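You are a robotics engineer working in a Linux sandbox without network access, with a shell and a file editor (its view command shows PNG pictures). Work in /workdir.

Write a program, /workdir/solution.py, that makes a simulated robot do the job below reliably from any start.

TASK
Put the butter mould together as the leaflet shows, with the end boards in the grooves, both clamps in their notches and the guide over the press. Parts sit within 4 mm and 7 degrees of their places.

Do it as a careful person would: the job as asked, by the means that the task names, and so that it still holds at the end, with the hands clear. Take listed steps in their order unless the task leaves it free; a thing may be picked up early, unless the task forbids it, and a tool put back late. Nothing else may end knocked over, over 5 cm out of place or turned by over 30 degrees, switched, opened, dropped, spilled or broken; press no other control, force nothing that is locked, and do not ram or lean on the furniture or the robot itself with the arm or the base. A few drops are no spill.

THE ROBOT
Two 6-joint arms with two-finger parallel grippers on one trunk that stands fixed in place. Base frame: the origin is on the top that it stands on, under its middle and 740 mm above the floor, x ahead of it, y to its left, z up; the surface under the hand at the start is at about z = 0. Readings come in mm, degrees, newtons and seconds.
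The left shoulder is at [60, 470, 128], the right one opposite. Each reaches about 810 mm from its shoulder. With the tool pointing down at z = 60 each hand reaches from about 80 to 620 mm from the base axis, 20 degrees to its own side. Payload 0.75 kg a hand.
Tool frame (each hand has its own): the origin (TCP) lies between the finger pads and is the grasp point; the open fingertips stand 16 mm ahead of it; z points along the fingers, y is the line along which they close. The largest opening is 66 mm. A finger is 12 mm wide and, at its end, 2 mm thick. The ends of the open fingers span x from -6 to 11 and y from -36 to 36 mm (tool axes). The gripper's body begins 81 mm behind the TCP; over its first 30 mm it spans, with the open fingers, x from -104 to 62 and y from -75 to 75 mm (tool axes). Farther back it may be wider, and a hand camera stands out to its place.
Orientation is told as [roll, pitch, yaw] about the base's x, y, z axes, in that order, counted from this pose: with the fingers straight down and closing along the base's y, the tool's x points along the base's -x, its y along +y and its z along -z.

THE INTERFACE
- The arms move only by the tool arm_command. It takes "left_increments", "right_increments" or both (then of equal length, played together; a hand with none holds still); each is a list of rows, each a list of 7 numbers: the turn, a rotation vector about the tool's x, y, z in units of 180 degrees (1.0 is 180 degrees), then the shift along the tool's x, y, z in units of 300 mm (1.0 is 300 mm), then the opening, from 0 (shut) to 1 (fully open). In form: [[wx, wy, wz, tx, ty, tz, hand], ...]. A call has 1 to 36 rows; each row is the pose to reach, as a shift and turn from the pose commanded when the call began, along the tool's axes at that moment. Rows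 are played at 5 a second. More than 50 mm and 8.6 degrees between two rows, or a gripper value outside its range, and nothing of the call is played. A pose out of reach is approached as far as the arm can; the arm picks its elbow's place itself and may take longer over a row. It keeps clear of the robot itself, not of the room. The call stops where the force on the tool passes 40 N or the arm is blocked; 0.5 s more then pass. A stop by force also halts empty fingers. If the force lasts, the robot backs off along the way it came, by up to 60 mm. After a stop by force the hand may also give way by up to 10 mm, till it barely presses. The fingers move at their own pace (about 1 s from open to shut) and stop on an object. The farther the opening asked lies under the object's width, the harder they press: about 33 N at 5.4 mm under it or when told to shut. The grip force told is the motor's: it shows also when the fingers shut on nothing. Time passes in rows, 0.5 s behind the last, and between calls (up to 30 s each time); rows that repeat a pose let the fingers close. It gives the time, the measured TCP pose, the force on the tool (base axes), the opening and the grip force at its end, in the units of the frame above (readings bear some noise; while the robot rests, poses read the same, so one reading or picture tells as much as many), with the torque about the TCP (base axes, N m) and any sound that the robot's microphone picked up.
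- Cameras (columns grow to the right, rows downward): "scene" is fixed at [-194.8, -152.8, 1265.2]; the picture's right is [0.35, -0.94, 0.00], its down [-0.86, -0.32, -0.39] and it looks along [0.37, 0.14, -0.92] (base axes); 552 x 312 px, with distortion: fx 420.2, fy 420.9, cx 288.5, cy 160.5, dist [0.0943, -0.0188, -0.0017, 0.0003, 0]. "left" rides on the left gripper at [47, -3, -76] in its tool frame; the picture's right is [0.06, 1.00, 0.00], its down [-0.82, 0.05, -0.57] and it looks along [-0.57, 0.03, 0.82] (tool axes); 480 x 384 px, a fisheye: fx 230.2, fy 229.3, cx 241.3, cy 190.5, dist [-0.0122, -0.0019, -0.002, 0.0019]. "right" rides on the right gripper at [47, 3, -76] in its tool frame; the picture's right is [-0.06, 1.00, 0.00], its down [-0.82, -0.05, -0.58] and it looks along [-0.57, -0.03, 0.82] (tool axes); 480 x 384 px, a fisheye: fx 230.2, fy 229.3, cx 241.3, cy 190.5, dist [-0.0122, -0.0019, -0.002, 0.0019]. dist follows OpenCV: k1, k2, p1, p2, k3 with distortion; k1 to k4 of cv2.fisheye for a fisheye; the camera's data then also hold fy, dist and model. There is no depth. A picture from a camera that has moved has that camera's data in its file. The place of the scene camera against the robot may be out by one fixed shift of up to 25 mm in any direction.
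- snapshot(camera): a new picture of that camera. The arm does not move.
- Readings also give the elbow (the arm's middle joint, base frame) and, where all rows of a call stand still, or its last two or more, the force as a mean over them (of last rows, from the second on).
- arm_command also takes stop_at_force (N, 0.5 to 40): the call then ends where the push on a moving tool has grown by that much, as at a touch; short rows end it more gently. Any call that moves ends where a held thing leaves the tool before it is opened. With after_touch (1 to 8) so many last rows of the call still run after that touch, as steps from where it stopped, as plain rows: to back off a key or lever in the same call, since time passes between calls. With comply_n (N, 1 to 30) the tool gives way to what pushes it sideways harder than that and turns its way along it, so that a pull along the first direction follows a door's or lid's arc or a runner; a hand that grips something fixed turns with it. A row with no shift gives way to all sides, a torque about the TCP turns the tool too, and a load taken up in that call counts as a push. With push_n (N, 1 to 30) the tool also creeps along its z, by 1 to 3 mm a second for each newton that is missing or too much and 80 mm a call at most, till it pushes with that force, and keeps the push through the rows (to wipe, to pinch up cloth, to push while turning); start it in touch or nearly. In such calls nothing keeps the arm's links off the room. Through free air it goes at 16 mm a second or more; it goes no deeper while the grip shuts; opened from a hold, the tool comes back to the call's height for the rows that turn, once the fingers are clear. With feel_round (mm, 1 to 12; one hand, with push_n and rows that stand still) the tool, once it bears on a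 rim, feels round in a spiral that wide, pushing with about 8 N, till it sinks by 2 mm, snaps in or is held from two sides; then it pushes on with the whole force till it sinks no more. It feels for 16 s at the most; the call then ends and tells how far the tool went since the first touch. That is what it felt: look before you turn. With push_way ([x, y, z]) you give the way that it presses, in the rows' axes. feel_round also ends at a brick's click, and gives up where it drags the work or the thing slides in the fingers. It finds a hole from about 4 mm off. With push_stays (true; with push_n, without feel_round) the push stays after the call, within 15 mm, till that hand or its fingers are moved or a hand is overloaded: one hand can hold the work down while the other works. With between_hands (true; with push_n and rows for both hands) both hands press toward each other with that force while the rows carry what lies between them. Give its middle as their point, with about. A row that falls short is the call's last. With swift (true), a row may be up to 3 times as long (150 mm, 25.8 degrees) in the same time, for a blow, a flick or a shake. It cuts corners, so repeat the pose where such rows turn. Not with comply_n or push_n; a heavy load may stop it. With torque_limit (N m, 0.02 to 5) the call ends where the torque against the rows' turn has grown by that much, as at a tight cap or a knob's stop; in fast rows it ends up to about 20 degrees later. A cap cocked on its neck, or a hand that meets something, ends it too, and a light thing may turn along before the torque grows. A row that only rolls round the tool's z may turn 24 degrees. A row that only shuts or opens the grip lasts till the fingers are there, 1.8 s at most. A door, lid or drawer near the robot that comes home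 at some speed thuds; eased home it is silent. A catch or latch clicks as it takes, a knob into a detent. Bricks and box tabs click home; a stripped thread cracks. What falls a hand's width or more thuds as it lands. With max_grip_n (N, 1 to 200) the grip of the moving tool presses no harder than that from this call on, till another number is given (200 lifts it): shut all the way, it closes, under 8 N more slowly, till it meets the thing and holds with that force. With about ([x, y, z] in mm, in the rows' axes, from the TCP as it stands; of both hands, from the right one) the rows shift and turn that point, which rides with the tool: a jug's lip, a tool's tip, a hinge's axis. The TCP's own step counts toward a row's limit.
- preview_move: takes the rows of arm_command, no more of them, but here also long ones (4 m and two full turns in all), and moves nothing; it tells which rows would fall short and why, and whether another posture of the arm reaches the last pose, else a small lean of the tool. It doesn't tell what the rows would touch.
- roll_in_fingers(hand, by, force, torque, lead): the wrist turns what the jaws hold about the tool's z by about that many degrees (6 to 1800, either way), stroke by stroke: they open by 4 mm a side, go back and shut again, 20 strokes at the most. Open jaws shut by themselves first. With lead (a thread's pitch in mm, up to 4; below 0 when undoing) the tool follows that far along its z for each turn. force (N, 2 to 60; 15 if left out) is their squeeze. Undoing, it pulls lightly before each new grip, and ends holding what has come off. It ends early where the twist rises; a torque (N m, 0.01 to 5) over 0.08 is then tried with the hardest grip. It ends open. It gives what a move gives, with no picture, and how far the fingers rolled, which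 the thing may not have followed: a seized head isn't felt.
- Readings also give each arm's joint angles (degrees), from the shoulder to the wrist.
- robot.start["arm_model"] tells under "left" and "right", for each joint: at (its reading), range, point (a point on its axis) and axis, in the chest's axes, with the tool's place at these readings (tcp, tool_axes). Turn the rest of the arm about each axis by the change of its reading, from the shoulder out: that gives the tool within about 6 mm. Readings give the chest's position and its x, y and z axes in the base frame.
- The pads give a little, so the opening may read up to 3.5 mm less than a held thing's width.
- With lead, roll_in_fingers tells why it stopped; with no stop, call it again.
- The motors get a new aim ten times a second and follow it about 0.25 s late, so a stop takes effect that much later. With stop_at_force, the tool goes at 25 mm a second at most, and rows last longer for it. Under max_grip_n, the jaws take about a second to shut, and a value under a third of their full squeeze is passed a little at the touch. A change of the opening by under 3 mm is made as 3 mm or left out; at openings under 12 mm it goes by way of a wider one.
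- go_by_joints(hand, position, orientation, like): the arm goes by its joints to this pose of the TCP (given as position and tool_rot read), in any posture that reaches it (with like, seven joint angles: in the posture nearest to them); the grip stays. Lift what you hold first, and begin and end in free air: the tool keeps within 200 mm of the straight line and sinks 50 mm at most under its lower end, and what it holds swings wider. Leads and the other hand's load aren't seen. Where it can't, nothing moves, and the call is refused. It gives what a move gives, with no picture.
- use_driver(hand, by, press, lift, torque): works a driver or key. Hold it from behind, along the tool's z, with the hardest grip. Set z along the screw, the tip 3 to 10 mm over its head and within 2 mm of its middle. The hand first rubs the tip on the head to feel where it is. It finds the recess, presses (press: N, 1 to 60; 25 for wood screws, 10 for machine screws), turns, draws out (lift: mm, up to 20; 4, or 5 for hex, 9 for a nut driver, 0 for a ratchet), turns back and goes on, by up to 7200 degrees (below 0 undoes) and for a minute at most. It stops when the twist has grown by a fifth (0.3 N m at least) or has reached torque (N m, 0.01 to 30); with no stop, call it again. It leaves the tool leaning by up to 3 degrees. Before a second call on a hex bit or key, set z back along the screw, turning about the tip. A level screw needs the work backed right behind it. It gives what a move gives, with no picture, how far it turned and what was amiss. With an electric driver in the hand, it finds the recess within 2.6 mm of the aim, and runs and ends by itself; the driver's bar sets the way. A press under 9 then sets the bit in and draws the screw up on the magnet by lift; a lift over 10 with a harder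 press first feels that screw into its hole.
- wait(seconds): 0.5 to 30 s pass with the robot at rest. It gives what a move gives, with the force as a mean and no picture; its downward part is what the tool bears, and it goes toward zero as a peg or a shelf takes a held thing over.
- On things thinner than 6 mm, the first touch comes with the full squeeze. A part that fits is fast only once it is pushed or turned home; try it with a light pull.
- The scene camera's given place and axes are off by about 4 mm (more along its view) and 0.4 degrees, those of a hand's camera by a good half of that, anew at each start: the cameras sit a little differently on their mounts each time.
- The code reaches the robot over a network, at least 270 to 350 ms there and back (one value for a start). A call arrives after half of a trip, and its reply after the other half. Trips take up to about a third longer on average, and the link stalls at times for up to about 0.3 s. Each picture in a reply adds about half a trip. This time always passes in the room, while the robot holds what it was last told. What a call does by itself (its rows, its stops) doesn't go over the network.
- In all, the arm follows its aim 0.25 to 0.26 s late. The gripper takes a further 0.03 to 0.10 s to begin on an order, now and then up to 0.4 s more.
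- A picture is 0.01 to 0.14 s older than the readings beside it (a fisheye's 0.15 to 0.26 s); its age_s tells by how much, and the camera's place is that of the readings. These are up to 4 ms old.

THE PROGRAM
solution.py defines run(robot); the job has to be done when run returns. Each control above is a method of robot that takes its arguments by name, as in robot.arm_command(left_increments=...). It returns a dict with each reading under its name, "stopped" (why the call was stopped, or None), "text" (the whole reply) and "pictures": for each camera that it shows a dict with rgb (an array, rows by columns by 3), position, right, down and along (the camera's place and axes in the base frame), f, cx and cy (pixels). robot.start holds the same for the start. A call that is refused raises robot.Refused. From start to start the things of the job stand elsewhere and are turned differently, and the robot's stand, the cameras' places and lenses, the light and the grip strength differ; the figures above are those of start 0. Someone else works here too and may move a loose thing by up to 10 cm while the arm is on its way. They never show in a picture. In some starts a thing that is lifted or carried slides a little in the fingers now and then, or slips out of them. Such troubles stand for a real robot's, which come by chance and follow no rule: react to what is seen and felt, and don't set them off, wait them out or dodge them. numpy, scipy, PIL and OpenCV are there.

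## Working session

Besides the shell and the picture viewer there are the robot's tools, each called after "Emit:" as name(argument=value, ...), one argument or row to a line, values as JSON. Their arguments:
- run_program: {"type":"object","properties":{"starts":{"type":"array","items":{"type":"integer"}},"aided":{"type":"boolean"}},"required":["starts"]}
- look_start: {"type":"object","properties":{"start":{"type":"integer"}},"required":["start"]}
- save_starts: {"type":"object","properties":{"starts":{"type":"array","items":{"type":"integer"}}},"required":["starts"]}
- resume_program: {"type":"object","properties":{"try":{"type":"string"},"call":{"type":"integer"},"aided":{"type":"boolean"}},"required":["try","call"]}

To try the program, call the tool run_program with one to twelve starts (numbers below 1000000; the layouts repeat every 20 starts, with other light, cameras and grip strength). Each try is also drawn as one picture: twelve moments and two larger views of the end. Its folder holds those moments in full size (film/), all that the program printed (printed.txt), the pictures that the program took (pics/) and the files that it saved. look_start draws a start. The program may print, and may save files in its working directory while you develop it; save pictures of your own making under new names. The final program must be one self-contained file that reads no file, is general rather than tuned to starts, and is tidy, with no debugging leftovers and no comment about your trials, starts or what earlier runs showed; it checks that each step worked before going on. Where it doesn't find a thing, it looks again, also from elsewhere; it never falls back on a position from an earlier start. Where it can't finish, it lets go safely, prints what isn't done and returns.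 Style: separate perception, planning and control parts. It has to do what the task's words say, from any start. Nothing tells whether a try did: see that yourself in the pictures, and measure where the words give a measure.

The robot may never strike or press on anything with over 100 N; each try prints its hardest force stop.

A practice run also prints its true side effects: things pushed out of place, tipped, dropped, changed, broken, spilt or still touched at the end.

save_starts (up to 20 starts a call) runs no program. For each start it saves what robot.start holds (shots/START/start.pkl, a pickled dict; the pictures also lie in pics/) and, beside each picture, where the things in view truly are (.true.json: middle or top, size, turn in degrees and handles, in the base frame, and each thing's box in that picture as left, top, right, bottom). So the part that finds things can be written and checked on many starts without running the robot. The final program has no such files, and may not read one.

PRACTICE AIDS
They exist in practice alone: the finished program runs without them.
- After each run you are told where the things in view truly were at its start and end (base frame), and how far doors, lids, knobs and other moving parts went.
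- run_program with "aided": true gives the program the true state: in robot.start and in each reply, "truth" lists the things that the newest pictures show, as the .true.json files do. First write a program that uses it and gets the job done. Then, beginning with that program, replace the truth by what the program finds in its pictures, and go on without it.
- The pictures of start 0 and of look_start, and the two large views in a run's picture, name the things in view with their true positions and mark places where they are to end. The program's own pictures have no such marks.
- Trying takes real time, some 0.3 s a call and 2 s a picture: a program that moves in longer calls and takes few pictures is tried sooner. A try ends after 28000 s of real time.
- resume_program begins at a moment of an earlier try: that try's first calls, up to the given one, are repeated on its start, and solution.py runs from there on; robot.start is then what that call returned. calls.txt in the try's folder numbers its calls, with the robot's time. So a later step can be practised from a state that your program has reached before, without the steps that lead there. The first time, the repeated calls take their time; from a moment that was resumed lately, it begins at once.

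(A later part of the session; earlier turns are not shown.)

View /workdir/view/s0.png

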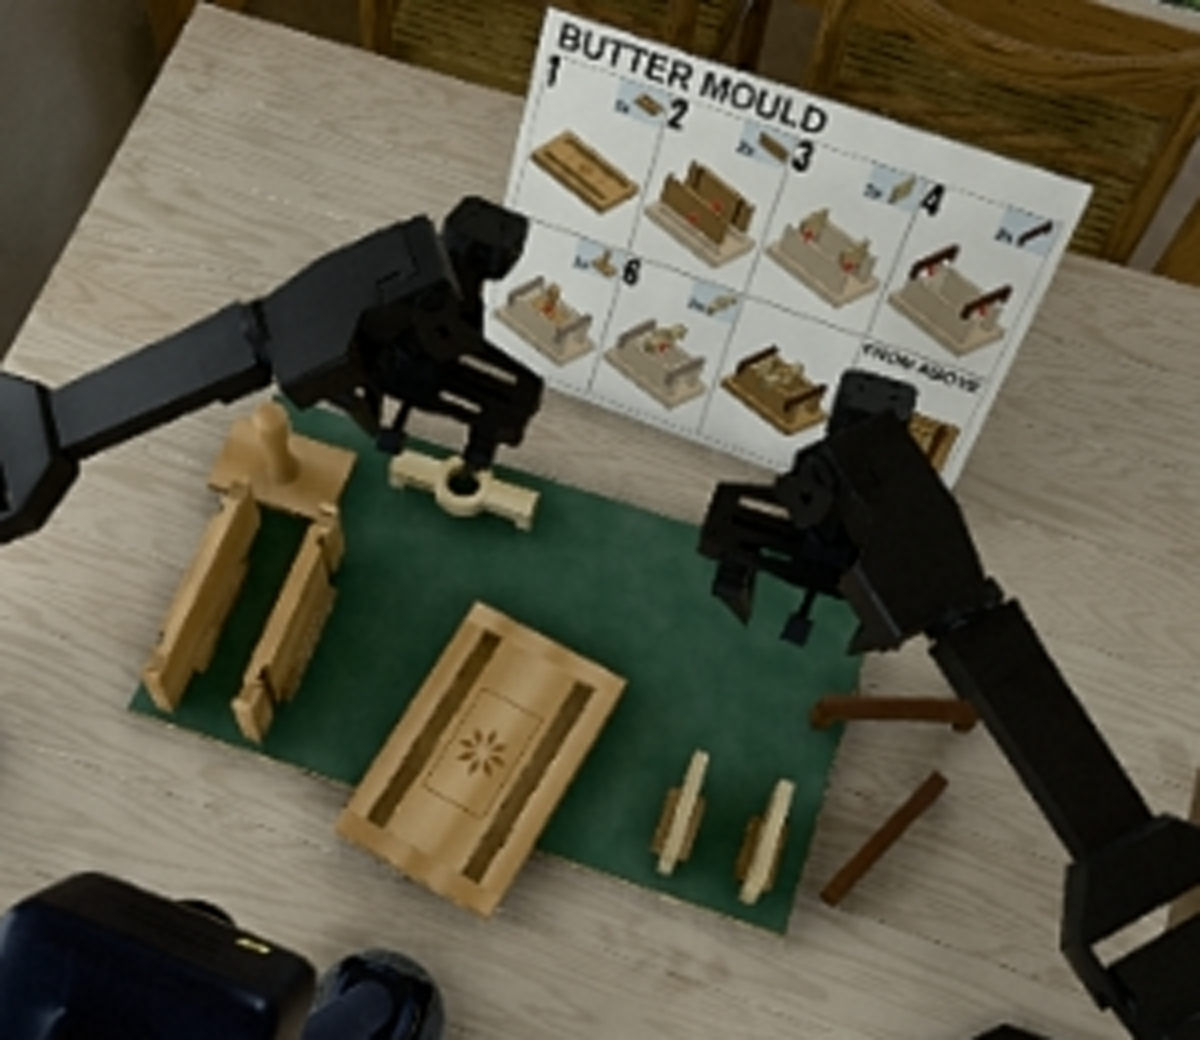

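View /workdir/view/all0.png

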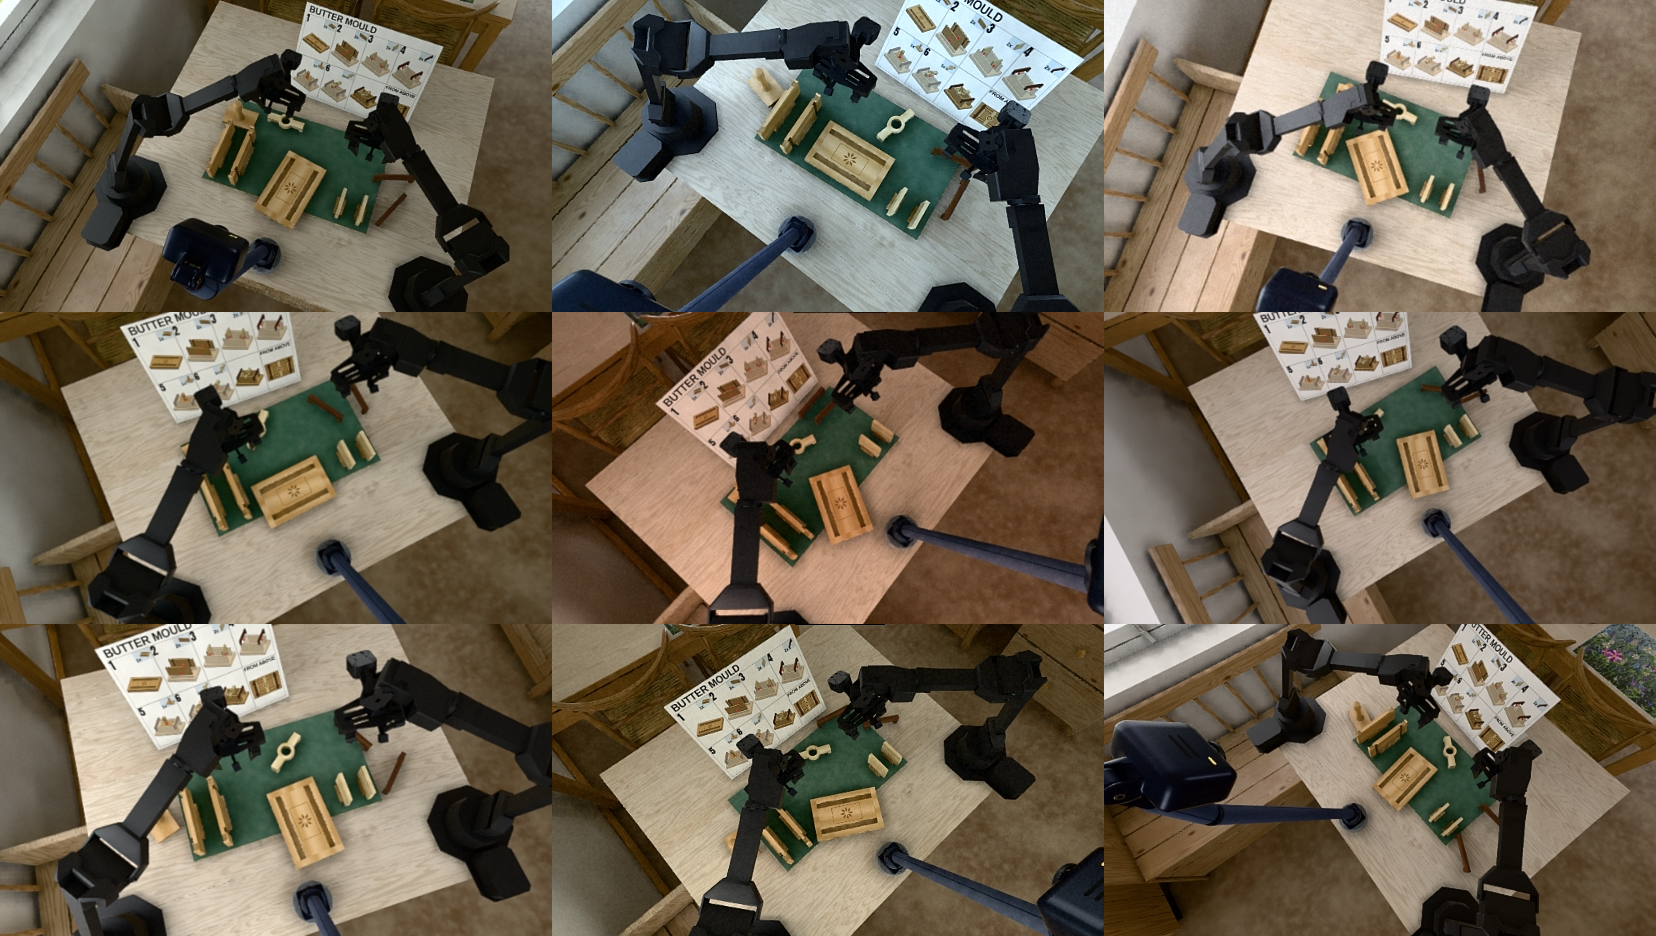

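View /workdir/view/all1.png

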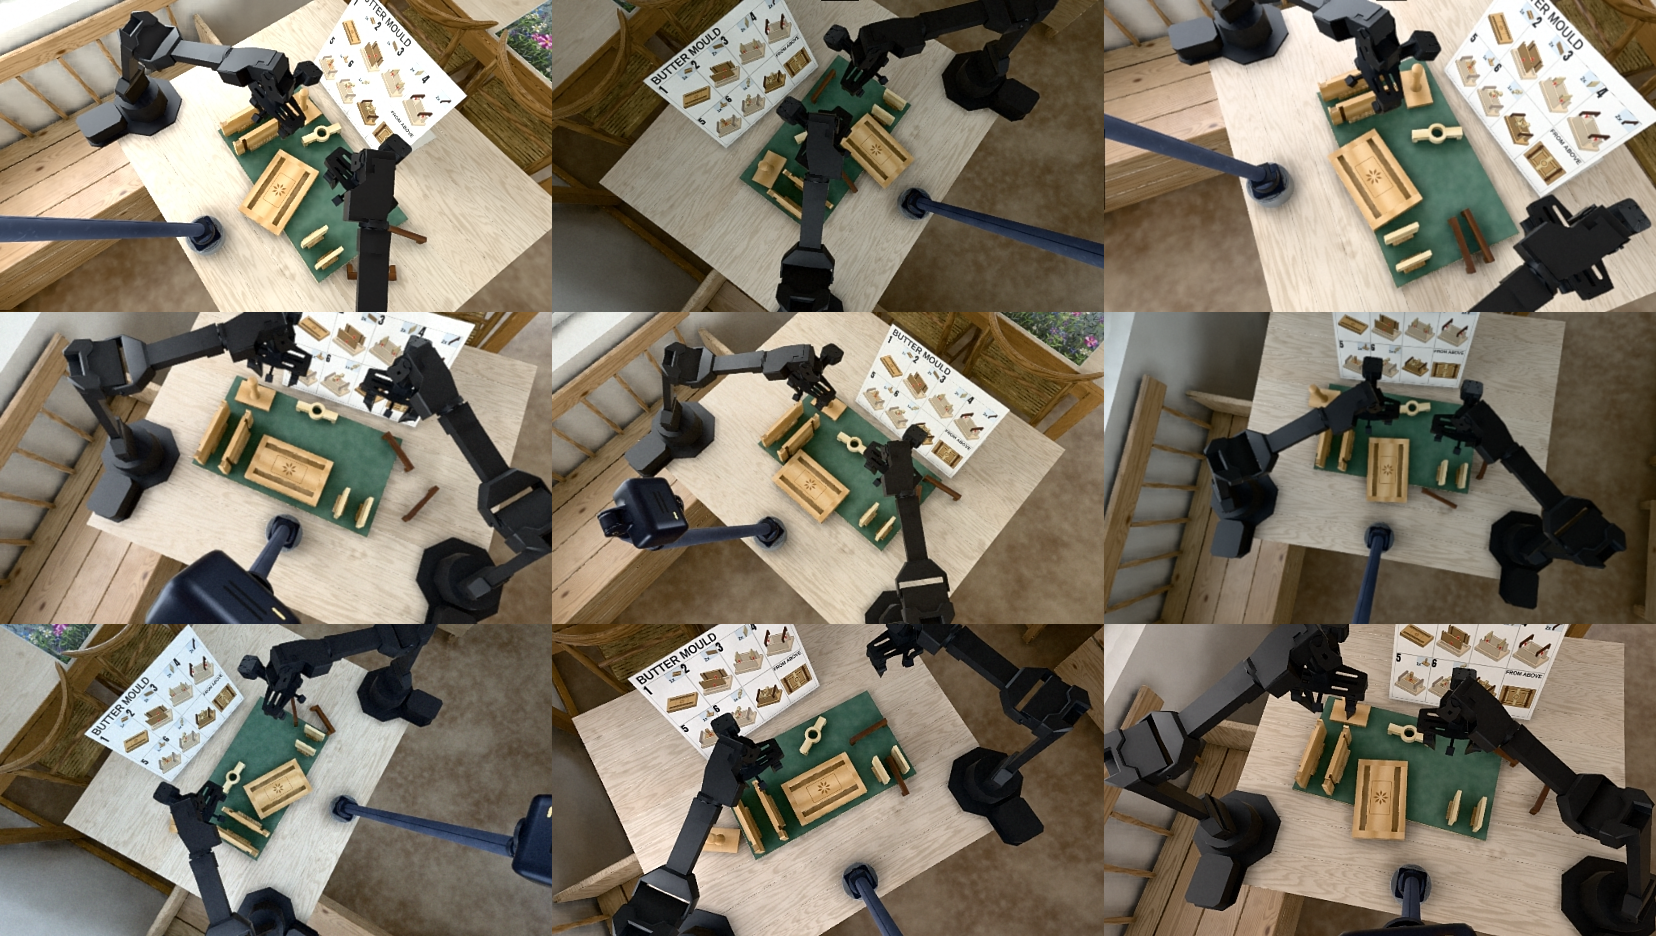

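```bash
cd /workdir; python3 -c "
import json,pickle
from collections import defaultdict
T=defaultdict(list)
for i in range(20):
    d=json.load(open(f'shots/{i}/pics/000_scene.true.json'))
    for t in d['things']:
        T[t['name']].append((i,t['centre'],t['size'],t['yaw'],t['tilt'],t['foot_top_z']))
for k,v in T.items():
    print(k)
    for x in v: print('  ',*x)
for i in range(20):
    d=pickle.load(open(f'shots/{i}/start.pkl','rb'))
    p=d['pictures']['scene']
    print(i,d['left_position'],d['right_position'],d['left_tool_rot'],d['right_tool_rot'],p['position'],p['f'],p['rgb'].shape,d['pictures']['left']['f'],d['pictures']['left']['rgb'].shape, d['arm_model']['left']['point'][1], d['chest position'])
"
```

```text
butter mould base
   0 [219.0, -3.0, 22.0] [216.0, 136.0, 24.0] -10.0 1 [8.0, 36.0]
   1 [249.0, 5.0, 23.0] [216.0, 136.0, 24.0] -86.0 0 [11.0, 35.0]
   2 [218.0, 3.0, 23.0] [216.0, 136.0, 24.0] 35.0 0 [11.0, 35.0]
   3 [217.0, 11.0, 22.0] [216.0, 136.0, 24.0] 90.0 2 [8.0, 36.0]
   4 [196.0, 52.0, 21.0] [216.0, 136.0, 24.0] 150.0 2 [4.0, 38.0]
   5 [198.0, -65.0, 22.0] [216.0, 136.0, 24.0] 164.0 1 [7.0, 36.0]
   6 [199.0, -48.0, 21.0] [216.0, 136.0, 24.0] -176.0 1 [7.0, 36.0]
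   7 [198.0, 8.0, 23.0] [216.0, 136.0, 24.0] -121.0 0 [11.0, 35.0]
   8 [239.0, 3.0, 22.0] [216.0, 136.0, 24.0] 9.0 1 [8.0, 36.0]
   9 [201.0, -13.0, 21.0] [216.0, 136.0, 24.0] -157.0 2 [5.0, 37.0]
   10 [233.0, -15.0, 22.0] [216.0, 136.0, 24.0] 22.0 1 [8.0, 36.0]
   11 [195.0, -73.0, 21.0] [216.0, 136.0, 24.0] -10.0 1 [6.0, 36.0]
   12 [236.0, -74.0, 23.0] [216.0, 136.0, 24.0] -78.0 0 [11.0, 35.0]
   13 [170.0, 52.0, 23.0] [216.0, 136.0, 24.0] -92.0 0 [11.0, 35.0]
   14 [196.0, 13.0, 21.0] [216.0, 136.0, 24.0] 90.0 2 [7.0, 36.0]
   15 [227.0, 9.0, 22.0] [216.0, 136.0, 24.0] 7.0 1 [8.0, 36.0]
   16 [244.0, 50.0, 23.0] [216.0, 136.0, 24.0] 58.0 0 [11.0, 35.0]
   17 [278.0, -41.0, 23.0] [216.0, 136.0, 24.0] -91.0 0 [11.0, 35.0]
   18 [207.0, 116.0, 22.0] [216.0, 136.0, 24.0] -172.0 1 [7.0, 36.0]
   19 [199.0, -1.0, 22.0] [216.0, 136.0, 24.0] -51.0 5 [-1.0, 45.0]
long mould side
   0 [264.0, 174.0, 48.0] [180.0, 14.0, 74.0] -180.0 0 [11.0, 85.0]
   0 [263.0, 249.0, 48.0] [180.0, 14.0, 74.0] 0.0 0 [11.0, 85.0]
   1 [249.0, 170.0, 48.0] [180.0, 14.0, 74.0] -176.0 0 [11.0, 85.0]
   1 [244.0, 245.0, 48.0] [180.0, 14.0, 74.0] 4.0 0 [11.0, 85.0]
   2 [268.0, 161.0, 48.0] [180.0, 14.0, 74.0] 174.0 0 [11.0, 85.0]
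   2 [275.0, 236.0, 48.0] [180.0, 14.0, 74.0] -6.0 0 [11.0, 85.0]
   3 [295.0, 159.0, 48.0] [180.0, 14.0, 74.0] 178.0 0 [11.0, 85.0]
   3 [297.0, 234.0, 48.0] [180.0, 14.0, 74.0] -2.0 0 [11.0, 85.0]
   4 [286.0, 186.0, 48.0] [180.0, 14.0, 74.0] -180.0 0 [11.0, 85.0]
   4 [285.0, 261.0, 48.0] [180.0, 14.0, 74.0] 0.0 0 [11.0, 85.0]
   5 [262.0, 135.0, 48.0] [180.0, 14.0, 74.0] -178.0 0 [11.0, 85.0]
   5 [260.0, 210.0, 48.0] [180.0, 14.0, 74.0] 2.0 0 [11.0, 85.0]
   6 [290.0, 160.0, 48.0] [180.0, 14.0, 74.0] 180.0 0 [11.0, 85.0]
   6 [290.0, 235.0, 48.0] [180.0, 14.0, 74.0] 0.0 0 [11.0, 85.0]
   7 [290.0, 160.0, 48.0] [180.0, 14.0, 74.0] 180.0 0 [11.0, 85.0]
   7 [290.0, 235.0, 48.0] [180.0, 14.0, 74.0] 0.0 0 [11.0, 85.0]
   8 [281.0, 161.0, 48.0] [180.0, 14.0, 74.0] -178.0 0 [11.0, 85.0]
   8 [278.0, 236.0, 48.0] [180.0, 14.0, 74.0] 2.0 0 [11.0, 85.0]
   9 [294.0, 162.0, 48.0] [180.0, 14.0, 74.0] 178.0 0 [11.0, 85.0]
   9 [296.0, 237.0, 48.0] [180.0, 14.0, 74.0] -2.0 0 [11.0, 85.0]
   10 [289.0, 154.0, 48.0] [180.0, 14.0, 74.0] 178.0 0 [11.0, 85.0]
   10 [292.0, 229.0, 48.0] [180.0, 14.0, 74.0] -2.0 0 [11.0, 85.0]
   11 [294.0, 157.0, 48.0] [180.0, 14.0, 74.0] 179.0 0 [11.0, 85.0]
   11 [296.0, 232.0, 48.0] [180.0, 14.0, 74.0] -1.0 0 [11.0, 85.0]
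   12 [279.0, 111.0, 48.0] [180.0, 14.0, 74.0] -178.0 0 [11.0, 85.0]
   12 [276.0, 186.0, 48.0] [180.0, 14.0, 74.0] 2.0 0 [11.0, 85.0]
   13 [185.0, 216.0, 48.0] [180.0, 14.0, 74.0] 178.0 0 [11.0, 85.0]
   13 [187.0, 291.0, 48.0] [180.0, 14.0, 74.0] -2.0 0 [11.0, 85.0]
   14 [286.0, 144.0, 48.0] [180.0, 14.0, 74.0] -180.0 0 [11.0, 85.0]
   14 [286.0, 219.0, 48.0] [180.0, 14.0, 74.0] 0.0 0 [11.0, 85.0]
   15 [290.0, 160.0, 48.0] [180.0, 14.0, 74.0] 180.0 0 [11.0, 85.0]
   15 [290.0, 235.0, 48.0] [180.0, 14.0, 74.0] 0.0 0 [11.0, 85.0]
   16 [282.0, 207.0, 48.0] [180.0, 14.0, 74.0] 178.0 0 [11.0, 85.0]
   16 [285.0, 282.0, 48.0] [180.0, 14.0, 74.0] -2.0 0 [11.0, 85.0]
   17 [292.0, 123.0, 48.0] [180.0, 14.0, 74.0] 179.0 0 [11.0, 85.0]
   17 [294.0, 198.0, 48.0] [180.0, 14.0, 74.0] -1.0 0 [11.0, 85.0]
   18 [284.0, 250.0, 48.0] [180.0, 14.0, 74.0] 175.0 0 [11.0, 85.0]
   18 [290.0, 325.0, 48.0] [180.0, 14.0, 74.0] -5.0 0 [11.0, 85.0]
   19 [290.0, 160.0, 48.0] [180.0, 14.0, 74.0] 180.0 0 [11.0, 85.0]
   19 [290.0, 235.0, 48.0] [180.0, 14.0, 74.0] 0.0 0 [11.0, 85.0]
mould end board
   0 [221.0, -162.0, 44.0] [10.0, 78.0, 65.0] -90.0 0 [11.0, 76.0]
   0 [221.0, -227.0, 44.0] [10.0, 78.0, 65.0] -90.0 0 [11.0, 76.0]
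   1 [225.0, -167.0, 44.0] [10.0, 78.0, 65.0] -86.0 0 [11.0, 76.0]
   1 [229.0, -232.0, 44.0] [10.0, 78.0, 65.0] -86.0 0 [11.0, 76.0]
   2 [189.0, -167.0, 44.0] [10.0, 78.0, 65.0] -96.0 0 [11.0, 76.0]
   2 [183.0, -232.0, 44.0] [10.0, 78.0, 65.0] -96.0 0 [11.0, 76.0]
   3 [241.0, -175.0, 44.0] [10.0, 78.0, 65.0] -92.0 0 [11.0, 76.0]
   3 [240.0, -240.0, 44.0] [10.0, 78.0, 65.0] -92.0 0 [11.0, 76.0]
   4 [244.0, -149.0, 44.0] [10.0, 78.0, 65.0] -90.0 0 [11.0, 76.0]
   4 [244.0, -214.0, 44.0] [10.0, 78.0, 65.0] -90.0 0 [11.0, 76.0]
   5 [230.0, -201.0, 44.0] [10.0, 78.0, 65.0] -88.0 0 [11.0, 76.0]
   5 [232.0, -266.0, 44.0] [10.0, 78.0, 65.0] -88.0 0 [11.0, 76.0]
   6 [245.0, -175.0, 44.0] [10.0, 78.0, 65.0] -90.0 0 [11.0, 76.0]
   6 [245.0, -240.0, 44.0] [10.0, 78.0, 65.0] -90.0 0 [11.0, 76.0]
   7 [245.0, -175.0, 44.0] [10.0, 78.0, 65.0] -90.0 0 [11.0, 76.0]
   7 [245.0, -240.0, 44.0] [10.0, 78.0, 65.0] -90.0 0 [11.0, 76.0]
   8 [248.0, -175.0, 44.0] [10.0, 78.0, 65.0] -88.0 0 [11.0, 76.0]
   8 [251.0, -240.0, 44.0] [10.0, 78.0, 65.0] -88.0 0 [11.0, 76.0]
   9 [239.0, -171.0, 44.0] [10.0, 78.0, 65.0] -92.0 0 [11.0, 76.0]
   9 [237.0, -236.0, 44.0] [10.0, 78.0, 65.0] -92.0 0 [11.0, 76.0]
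   10 [231.0, -179.0, 44.0] [10.0, 78.0, 65.0] -92.0 0 [11.0, 76.0]
   10 [229.0, -244.0, 44.0] [10.0, 78.0, 65.0] -92.0 0 [11.0, 76.0]
   11 [242.0, -177.0, 44.0] [10.0, 78.0, 65.0] -91.0 0 [11.0, 76.0]
   11 [241.0, -242.0, 44.0] [10.0, 78.0, 65.0] -91.0 0 [11.0, 76.0]
   12 [246.0, -226.0, 44.0] [10.0, 78.0, 65.0] -88.0 0 [11.0, 76.0]
   12 [248.0, -290.0, 44.0] [10.0, 78.0, 65.0] -88.0 0 [11.0, 76.0]
   13 [130.0, -117.0, 44.0] [10.0, 78.0, 65.0] -92.0 0 [11.0, 76.0]
   13 [128.0, -182.0, 44.0] [10.0, 78.0, 65.0] -92.0 0 [11.0, 76.0]
   14 [242.0, -191.0, 44.0] [10.0, 78.0, 65.0] -90.0 0 [11.0, 76.0]
   14 [242.0, -256.0, 44.0] [10.0, 78.0, 65.0] -90.0 0 [11.0, 76.0]
   15 [245.0, -175.0, 44.0] [10.0, 78.0, 65.0] -90.0 0 [11.0, 76.0]
   15 [245.0, -240.0, 44.0] [10.0, 78.0, 65.0] -90.0 0 [11.0, 76.0]
   16 [228.0, -127.0, 44.0] [10.0, 78.0, 65.0] -92.0 0 [11.0, 76.0]
   16 [226.0, -192.0, 44.0] [10.0, 78.0, 65.0] -92.0 0 [11.0, 76.0]
   17 [239.0, -211.0, 44.0] [10.0, 78.0, 65.0] -91.0 0 [11.0, 76.0]
   17 [237.0, -276.0, 44.0] [10.0, 78.0, 65.0] -91.0 0 [11.0, 76.0]
   18 [211.0, -80.0, 44.0] [10.0, 78.0, 65.0] -95.0 0 [11.0, 76.0]
   18 [205.0, -144.0, 44.0] [10.0, 78.0, 65.0] -95.0 0 [11.0, 76.0]
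   19 [245.0, -175.0, 44.0] [10.0, 78.0, 65.0] -90.0 0 [11.0, 76.0]
   19 [245.0, -240.0, 44.0] [10.0, 78.0, 65.0] -90.0 0 [11.0, 76.0]
mould clamp
   0 [263.0, -311.0, 19.0] [14.0, 126.0, 38.0] -115.0 0 [0.0, 38.0]
   0 [362.0, -294.0, 25.0] [14.0, 126.0, 38.0] 21.0 5 [0.0, 50.0]
   1 [330.0, -293.0, 19.0] [14.0, 126.0, 38.0] -86.0 0 [0.0, 38.0]
   1 [423.0, -231.0, 25.0] [14.0, 126.0, 38.0] 12.0 5 [0.0, 50.0]
   2 [289.0, -314.0, 19.0] [14.0, 126.0, 38.0] 112.0 0 [0.0, 38.0]
   2 [387.0, -306.0, 25.0] [14.0, 126.0, 38.0] -13.0 5 [0.0, 50.0]
   3 [405.0, -196.0, 30.0] [14.0, 126.0, 38.0] 117.0 0 [11.0, 49.0]
   3 [403.0, -307.0, 19.0] [14.0, 126.0, 38.0] -91.0 0 [0.0, 38.0]
   4 [494.0, -148.0, 30.0] [14.0, 126.0, 38.0] -178.0 0 [11.0, 49.0]
   4 [434.0, -170.0, 30.0] [14.0, 126.0, 38.0] -3.0 0 [11.0, 49.0]
   5 [317.0, -327.0, 25.0] [14.0, 126.0, 38.0] 175.0 5 [0.0, 50.0]
   5 [398.0, -247.0, 30.0] [14.0, 126.0, 38.0] 141.0 0 [11.0, 49.0]
   6 [253.0, -333.0, 19.0] [14.0, 126.0, 38.0] 45.0 0 [0.0, 38.0]
   6 [399.0, -265.0, 25.0] [14.0, 126.0, 38.0] 120.0 5 [0.0, 50.0]
   7 [358.0, -307.0, 25.0] [14.0, 126.0, 38.0] -27.0 5 [0.0, 50.0]
   7 [487.0, -194.0, 30.0] [14.0, 126.0, 38.0] 168.0 0 [11.0, 49.0]
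   8 [393.0, -308.0, 25.0] [14.0, 126.0, 38.0] -176.0 5 [0.0, 50.0]
   8 [225.0, -327.0, 25.0] [14.0, 126.0, 38.0] 154.0 6 [0.0, 50.0]
   9 [433.0, -121.0, 30.0] [14.0, 126.0, 38.0] 62.0 0 [11.0, 49.0]
   9 [248.0, -316.0, 25.0] [14.0, 126.0, 38.0] -155.0 5 [0.0, 50.0]
   10 [304.0, -335.0, 7.0] [14.0, 126.0, 38.0] -135.0 90 [0.0, 14.0]
   10 [431.0, -304.0, 25.0] [14.0, 126.0, 38.0] -144.0 5 [0.0, 50.0]
   11 [229.0, 57.0, 25.0] [14.0, 126.0, 38.0] -108.0 5 [0.0, 50.0]
   11 [462.0, -150.0, 30.0] [14.0, 126.0, 38.0] -179.0 0 [11.0, 49.0]
   12 [365.0, -294.0, 25.0] [14.0, 126.0, 38.0] 177.0 5 [0.0, 50.0]
   12 [406.0, -288.0, 25.0] [14.0, 126.0, 38.0] -177.0 5 [0.0, 50.0]
   13 [214.0, -320.0, 19.0] [14.0, 126.0, 38.0] 66.0 0 [0.0, 38.0]
   13 [333.0, -218.0, 25.0] [14.0, 126.0, 38.0] -36.0 5 [0.0, 50.0]
   14 [368.0, -282.0, 25.0] [14.0, 126.0, 38.0] 121.0 5 [0.0, 50.0]
   14 [467.0, -305.0, 25.0] [14.0, 126.0, 38.0] -170.0 5 [0.0, 50.0]
   15 [309.0, -315.0, 19.0] [14.0, 126.0, 38.0] 78.0 0 [0.0, 38.0]
   15 [159.0, -178.0, 19.0] [14.0, 126.0, 38.0] 162.0 0 [0.0, 38.0]
   16 [339.0, -244.0, 25.0] [14.0, 126.0, 38.0] -143.0 5 [0.0, 50.0]
   16 [223.0, -262.0, 14.0] [14.0, 126.0, 38.0] 61.0 115 [0.0, 29.0]
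   17 [363.0, -244.0, 30.0] [14.0, 126.0, 38.0] 2.0 0 [11.0, 49.0]
   17 [203.0, -248.0, 25.0] [14.0, 126.0, 38.0] -94.0 5 [0.0, 50.0]
   18 [306.0, -309.0, 19.0] [14.0, 126.0, 38.0] 70.0 0 [0.0, 38.0]
   18 [401.0, -176.0, 25.0] [14.0, 126.0, 38.0] -21.0 5 [0.0, 50.0]
   19 [492.0, -219.0, 30.0] [14.0, 126.0, 38.0] 170.0 0 [11.0, 49.0]
   19 [151.0, -237.0, 19.0] [14.0, 126.0, 38.0] -22.0 0 [0.0, 38.0]
butter press
   0 [400.0, 242.0, 61.0] [108.0, 68.0, 100.0] -89.0 0 [11.0, 111.0]
   1 [285.0, 337.0, 55.0] [108.0, 68.0, 100.0] 76.0 6 [0.0, 111.0]
   2 [416.0, 147.0, 61.0] [108.0, 68.0, 100.0] 91.0 0 [11.0, 111.0]
   3 [463.0, 200.0, 61.0] [108.0, 68.0, 100.0] 93.0 0 [11.0, 111.0]
   4 [451.0, 207.0, 61.0] [108.0, 68.0, 100.0] -86.0 0 [11.0, 111.0]
   5 [426.0, 161.0, 61.0] [108.0, 68.0, 100.0] -84.0 0 [11.0, 111.0]
   6 [330.0, 328.0, 50.0] [108.0, 68.0, 100.0] 19.0 0 [0.0, 100.0]
   7 [347.0, 320.0, 50.0] [108.0, 68.0, 100.0] -3.0 0 [0.0, 100.0]
   8 [258.0, 322.0, 56.0] [108.0, 68.0, 100.0] 77.0 6 [0.0, 111.0]
   9 [265.0, 322.0, 56.0] [108.0, 68.0, 100.0] -104.0 6 [0.0, 112.0]
   10 [455.0, 168.0, 61.0] [108.0, 68.0, 100.0] -88.0 0 [11.0, 111.0]
   11 [440.0, 177.0, 61.0] [108.0, 68.0, 100.0] -81.0 0 [11.0, 111.0]
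   12 [427.0, 125.0, 61.0] [108.0, 68.0, 100.0] 80.0 0 [11.0, 111.0]
   13 [350.0, 232.0, 61.0] [108.0, 68.0, 100.0] -88.0 0 [11.0, 111.0]
   14 [451.0, 164.0, 61.0] [108.0, 68.0, 100.0] -86.0 0 [11.0, 111.0]
   15 [437.0, 276.0, 60.0] [108.0, 68.0, 100.0] 88.0 11 [0.0, 119.0]
   16 [473.0, 329.0, 58.0] [108.0, 68.0, 100.0] -157.0 10 [0.0, 116.0]
   17 [298.0, 292.0, 50.0] [108.0, 68.0, 100.0] -124.0 0 [0.0, 100.0]
   18 [450.0, 256.0, 61.0] [108.0, 68.0, 100.0] -91.0 0 [11.0, 111.0]
   19 [455.0, 180.0, 61.0] [108.0, 68.0, 100.0] -86.0 0 [11.0, 111.0]
press guide
   0 [433.0, 92.0, 25.0] [48.0, 124.0, 28.0] 180.0 0 [11.0, 39.0]
   1 [410.0, -43.0, 25.0] [48.0, 124.0, 28.0] -105.0 0 [11.0, 39.0]
   2 [409.0, -15.0, 25.0] [48.0, 124.0, 28.0] 167.0 0 [11.0, 39.0]
   3 [440.0, 22.0, 25.0] [48.0, 124.0, 28.0] 43.0 0 [11.0, 39.0]
   4 [426.0, -1.0, 25.0] [48.0, 124.0, 28.0] 159.0 0 [11.0, 39.0]
   5 [417.0, 24.0, 25.0] [48.0, 124.0, 28.0] -162.0 0 [11.0, 39.0]
   6 [406.0, -62.0, 25.0] [48.0, 124.0, 28.0] -140.0 0 [11.0, 39.0]
   7 [431.0, -50.0, 25.0] [48.0, 124.0, 28.0] 156.0 0 [11.0, 39.0]
   8 [440.0, -19.0, 25.0] [48.0, 124.0, 28.0] 149.0 0 [11.0, 39.0]
   9 [435.0, 59.0, 25.0] [48.0, 124.0, 28.0] -139.0 0 [11.0, 39.0]
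   10 [441.0, 56.0, 25.0] [48.0, 124.0, 28.0] 78.0 0 [11.0, 39.0]
   11 [396.0, -2.0, 25.0] [48.0, 124.0, 28.0] -30.0 0 [11.0, 39.0]
   12 [423.0, -23.0, 25.0] [48.0, 124.0, 28.0] -107.0 0 [11.0, 39.0]
   13 [366.0, 40.0, 25.0] [48.0, 124.0, 28.0] 1.0 0 [11.0, 39.0]
   14 [394.0, -1.0, 25.0] [48.0, 124.0, 28.0] -173.0 0 [11.0, 39.0]
   15 [452.0, -39.0, 25.0] [48.0, 124.0, 28.0] 16.0 0 [11.0, 39.0]
   16 [408.0, 93.0, 25.0] [48.0, 124.0, 28.0] 177.0 0 [11.0, 39.0]
   17 [438.0, -92.0, 25.0] [48.0, 124.0, 28.0] 31.0 0 [11.0, 39.0]
   18 [410.0, 74.0, 25.0] [48.0, 124.0, 28.0] -9.0 0 [11.0, 39.0]
   19 [429.0, -105.0, 25.0] [48.0, 124.0, 28.0] -104.0 0 [11.0, 39.0]
butter mould board
   0 [320.0, 9.0, 12.0] [540.0, 310.0, 23.0] -90.0 0 [0.0, 23.0]
   1 [314.0, 9.0, 12.0] [540.0, 310.0, 23.0] -86.0 0 [0.0, 23.0]
   2 [306.0, -8.0, 12.0] [540.0, 310.0, 23.0] -96.0 0 [0.0, 23.0]
   3 [346.0, -7.0, 12.0] [540.0, 310.0, 23.0] -92.0 0 [0.0, 23.0]
   4 [342.0, 21.0, 12.0] [540.0, 310.0, 23.0] -90.0 0 [0.0, 23.0]
   5 [323.0, -28.0, 12.0] [540.0, 310.0, 23.0] -88.0 0 [0.0, 23.0]
   6 [345.0, -5.0, 12.0] [540.0, 310.0, 23.0] -90.0 0 [0.0, 23.0]
   7 [345.0, -5.0, 12.0] [540.0, 310.0, 23.0] -90.0 0 [0.0, 23.0]
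   8 [342.0, -1.0, 12.0] [540.0, 310.0, 23.0] -88.0 0 [0.0, 23.0]
   9 [344.0, -4.0, 12.0] [540.0, 310.0, 23.0] -92.0 0 [0.0, 23.0]
   10 [338.0, -13.0, 12.0] [540.0, 310.0, 23.0] -92.0 0 [0.0, 23.0]
   11 [346.0, -9.0, 12.0] [540.0, 310.0, 23.0] -91.0 0 [0.0, 23.0]
   12 [340.0, -52.0, 12.0] [540.0, 310.0, 23.0] -88.0 0 [0.0, 23.0]
   13 [235.0, 50.0, 12.0] [540.0, 310.0, 23.0] -92.0 0 [0.0, 23.0]
   14 [341.0, -21.0, 12.0] [540.0, 310.0, 23.0] -90.0 0 [0.0, 23.0]
   15 [345.0, -5.0, 12.0] [540.0, 310.0, 23.0] -90.0 0 [0.0, 23.0]
   16 [333.0, 40.0, 12.0] [540.0, 310.0, 23.0] -92.0 0 [0.0, 23.0]
   17 [343.0, -43.0, 12.0] [540.0, 310.0, 23.0] -91.0 0 [0.0, 23.0]
   18 [325.0, 81.0, 12.0] [540.0, 310.0, 23.0] -95.0 0 [0.0, 23.0]
   19 [345.0, -5.0, 12.0] [540.0, 310.0, 23.0] -90.0 0 [0.0, 23.0]
butter mould leaflet
   0 [650.0, -80.0, 133.0] [420.0, 193.0, 265.0] -94.0 0 [0.0, 265.0]
   1 [631.0, -93.0, 133.0] [420.0, 193.0, 265.0] -91.0 0 [0.0, 265.0]
   2 [648.0, -110.0, 133.0] [420.0, 193.0, 265.0] -85.0 0 [0.0, 265.0]
   3 [654.0, 20.0, 133.0] [420.0, 193.0, 265.0] -96.0 0 [0.0, 265.0]
   4 [634.0, -25.0, 133.0] [420.0, 193.0, 265.0] -88.0 0 [0.0, 265.0]
   5 [665.0, -30.0, 133.0] [420.0, 193.0, 265.0] -103.0 0 [0.0, 265.0]
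   6 [657.0, 91.0, 133.0] [420.0, 193.0, 265.0] -83.0 0 [0.0, 265.0]
   7 [640.0, -1.0, 133.0] [420.0, 193.0, 265.0] -91.0 0 [0.0, 265.0]
   8 [651.0, 65.0, 133.0] [420.0, 193.0, 265.0] -93.0 0 [0.0, 265.0]
   9 [663.0, 55.0, 133.0] [420.0, 193.0, 265.0] -91.0 0 [0.0, 265.0]
   10 [650.0, 66.0, 133.0] [420.0, 193.0, 265.0] -95.0 0 [0.0, 265.0]
   11 [660.0, -20.0, 133.0] [420.0, 193.0, 265.0] -101.0 0 [0.0, 265.0]
   12 [652.0, -35.0, 133.0] [420.0, 193.0, 265.0] -81.0 0 [0.0, 265.0]
   13 [523.0, -33.0, 133.0] [420.0, 193.0, 265.0] -88.0 0 [0.0, 265.0]
   14 [621.0, -100.0, 133.0] [420.0, 193.0, 265.0] -91.0 0 [0.0, 265.0]
   15 [639.0, 28.0, 133.0] [420.0, 193.0, 265.0] -86.0 0 [0.0, 265.0]
   16 [663.0, -6.0, 133.0] [420.0, 193.0, 265.0] -100.0 0 [0.0, 265.0]
   17 [653.0, 26.0, 133.0] [420.0, 193.0, 265.0] -83.0 0 [0.0, 265.0]
   18 [626.0, -53.0, 133.0] [420.0, 193.0, 265.0] -90.0 0 [0.0, 265.0]
   19 [658.0, 36.0, 133.0] [420.0, 193.0, 265.0] -87.0 0 [0.0, 265.0]
0 [341.4, 87.7, 259.7] [298.4, -188.0, 258.9] [0.8, 0.5, -0.3] [-0.6, 0.5, 0.2] [-194.8 -152.8 1265.2] 420.2 (312, 552, 3) 230.2 (384, 480, 3) [60.0, 470.0, 0.0] [-0.2, 0.1, 128.0]
1 [337.6, 101.1, 227.7] [348.7, -229.3, 229.5] [0.8, 0.6, -0.3] [-0.5, 0.5, 0.2] [  38.   -93.2 1005.9] 351.0 (312, 552, 3) 230.2 (384, 480, 3) [60.0, 470.0, 0.0] [0.2, 0.1, 128.1]
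2 [284.5, 45.8, 276.1] [286.4, -207.2, 279.7] [0.8, 0.5, -0.4] [-0.5, 0.5, 0.2] [ -19.4 -113.5 1343.3] 420.2 (312, 552, 3) 230.2 (384, 480, 3) [60.0, 470.0, 0.0] [0.0, -0.1, 128.1]
3 [335.9, 107.2, 228.8] [348.7, -229.1, 229.9] [0.8, 0.5, -0.3] [-0.6, 0.6, 0.2] [ 67.2  92.9 982.8] 322.9 (312, 552, 3) 230.2 (384, 480, 3) [60.0, 470.0, 0.0] [-0.0, -0.0, 128.1]
4 [326.2, 133.0, 229.2] [316.5, -157.1, 253.2] [0.6, 0.6, -0.3] [-0.6, 0.5, 0.2] [ 72.  180.6 973.7] 306.1 (312, 552, 3) 230.2 (384, 480, 3) [60.0, 470.0, 0.0] [-0.1, 0.0, 128.1]
5 [339.3, 93.7, 228.4] [289.5, -202.8, 307.4] [0.7, 0.5, -0.3] [-0.6, 0.5, 0.3] [ 168.2   82.5 1029.8] 283.9 (312, 552, 3) 230.2 (384, 480, 3) [60.0, 470.0, 0.0] [0.2, 0.1, 127.9]
6 [344.0, 78.3, 228.3] [288.5, -203.8, 289.1] [0.8, 0.5, -0.2] [-0.6, 0.5, 0.2] [ 16.2  48.6 995.6] 358.7 (312, 552, 3) 230.2 (384, 480, 3) [60.0, 470.0, 0.0] [0.1, 0.1, 128.1]
7 [331.8, 119.0, 229.4] [318.0, -153.0, 229.7] [0.7, 0.5, -0.3] [-0.7, 0.5, 0.2] [  53.9  163.9 1002. ] 304.9 (312, 552, 3) 230.2 (384, 480, 3) [60.0, 470.0, 0.0] [0.2, -0.0, 128.0]
8 [339.6, 92.9, 228.9] [361.0, -208.6, 230.0] [0.7, 0.5, -0.3] [-0.5, 0.6, 0.2] [  14.9 -232.7  986.7] 268.0 (312, 552, 3) 230.2 (384, 480, 3) [60.0, 470.0, 0.0] [0.1, 0.0, 128.1]
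9 [338.2, 100.1, 255.7] [360.7, -209.1, 230.0] [0.8, 0.6, -0.3] [-0.5, 0.7, 0.2] [ 146.9  -29.5 1028. ] 316.3 (312, 552, 3) 230.2 (384, 480, 3) [60.0, 470.0, 0.0] [-0.1, -0.1, 127.9]
10 [282.3, 56.3, 266.3] [304.4, -179.6, 278.9] [0.8, 0.5, -0.4] [-0.6, 0.4, -0.1] [  80.2 -282.5 1003. ] 354.0 (312, 552, 3) 230.2 (384, 480, 3) [60.0, 470.0, 0.0] [-0.1, 0.1, 127.9]
11 [283.7, 52.1, 271.3] [315.7, -156.8, 229.3] [0.9, 0.4, -0.3] [-0.7, 0.6, 0.2] [158.7 163.1 979.1] 296.0 (312, 552, 3) 230.2 (384, 480, 3) [60.0, 470.0, 0.0] [-0.1, -0.1, 127.9]
12 [288.0, 16.3, 227.8] [442.3, -375.8, 229.5] [0.9, 0.4, -0.3] [-0.3, 0.8, 0.2] [ 166.9 -369.5  916.1] 384.9 (312, 552, 3) 230.2 (384, 480, 3) [60.0, 470.0, 0.0] [-0.2, 0.1, 128.0]
13 [320.7, 145.4, 228.0] [330.2, -123.7, 227.7] [0.7, 0.6, -0.3] [-0.8, 0.6, 0.2] [-70.1 -44.9 975.8] 340.5 (312, 552, 3) 230.2 (384, 480, 3) [60.0, 470.0, 0.0] [-0.1, -0.0, 128.0]
14 [332.6, 116.8, 270.0] [297.1, -191.0, 271.3] [0.8, 0.6, -0.3] [-0.6, 0.3, 0.1] [ -57.3 -323.7 1324.1] 420.2 (312, 552, 3) 230.2 (384, 480, 3) [60.0, 470.0, 0.0] [0.0, 0.1, 128.2]
15 [342.9, 80.1, 228.3] [315.7, -158.1, 229.8] [0.8, 0.5, -0.4] [-0.5, 0.4, 0.3] [ 113.6  -10.5 1011.7] 288.9 (312, 552, 3) 230.2 (384, 480, 3) [60.0, 470.0, 0.0] [0.0, 0.1, 128.1]
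16 [357.7, 214.5, 229.3] [321.8, -144.8, 273.4] [0.6, 0.6, -0.2] [-0.6, 0.5, 0.2] [ 157.7  118.3 1013.8] 266.0 (312, 552, 3) 230.2 (384, 480, 3) [60.0, 470.0, 0.0] [-0.1, 0.2, 128.0]
17 [341.3, 87.9, 227.4] [427.7, -332.8, 228.7] [0.8, 0.5, -0.3] [-0.4, 0.6, 0.1] [  74.3   15.3 1028.8] 341.9 (312, 552, 3) 230.2 (384, 480, 3) [60.0, 470.0, 0.0] [0.2, -0.0, 128.1]
18 [277.7, 220.0, 327.0] [287.6, -26.9, 227.9] [0.7, 0.5, -0.1] [-0.9, 0.5, 0.2] [-71.   19.9 953.3] 359.3 (312, 552, 3) 230.2 (384, 480, 3) [60.0, 470.0, 0.0] [0.2, 0.1, 127.9]
19 [339.3, 94.7, 228.2] [300.8, -184.3, 258.5] [0.8, 0.5, -0.3] [-0.5, 0.5, 0.3] [-138.9  186.7 1298.2] 420.2 (312, 552, 3) 230.2 (384, 480, 3) [60.0, 470.0, 0.0] [0.1, 0.0, 128.0]
```

```bash
cd /workdir; python3 -c "
import cv2,numpy as np
ims=[cv2.imread(f'shots/{i}/pics/000_{c}.png') for i,c in [(0,'left'),(0,'right'),(10,'left'),(10,'right'),(13,'left'),(16,'right')]]
cv2.imwrite('view/h.png',np.vstack([np.hstack(ims[:3]),np.hstack(ims[3:])]))
im=cv2.imread('shots/12/pics/000_scene.png')
cv2.imwrite('view/s12.png',cv2.resize(im[0:312,190:552],None,fx=4,fy=4,interpolation=cv2.INTER_CUBIC))
"
```

```text
(no output)
```

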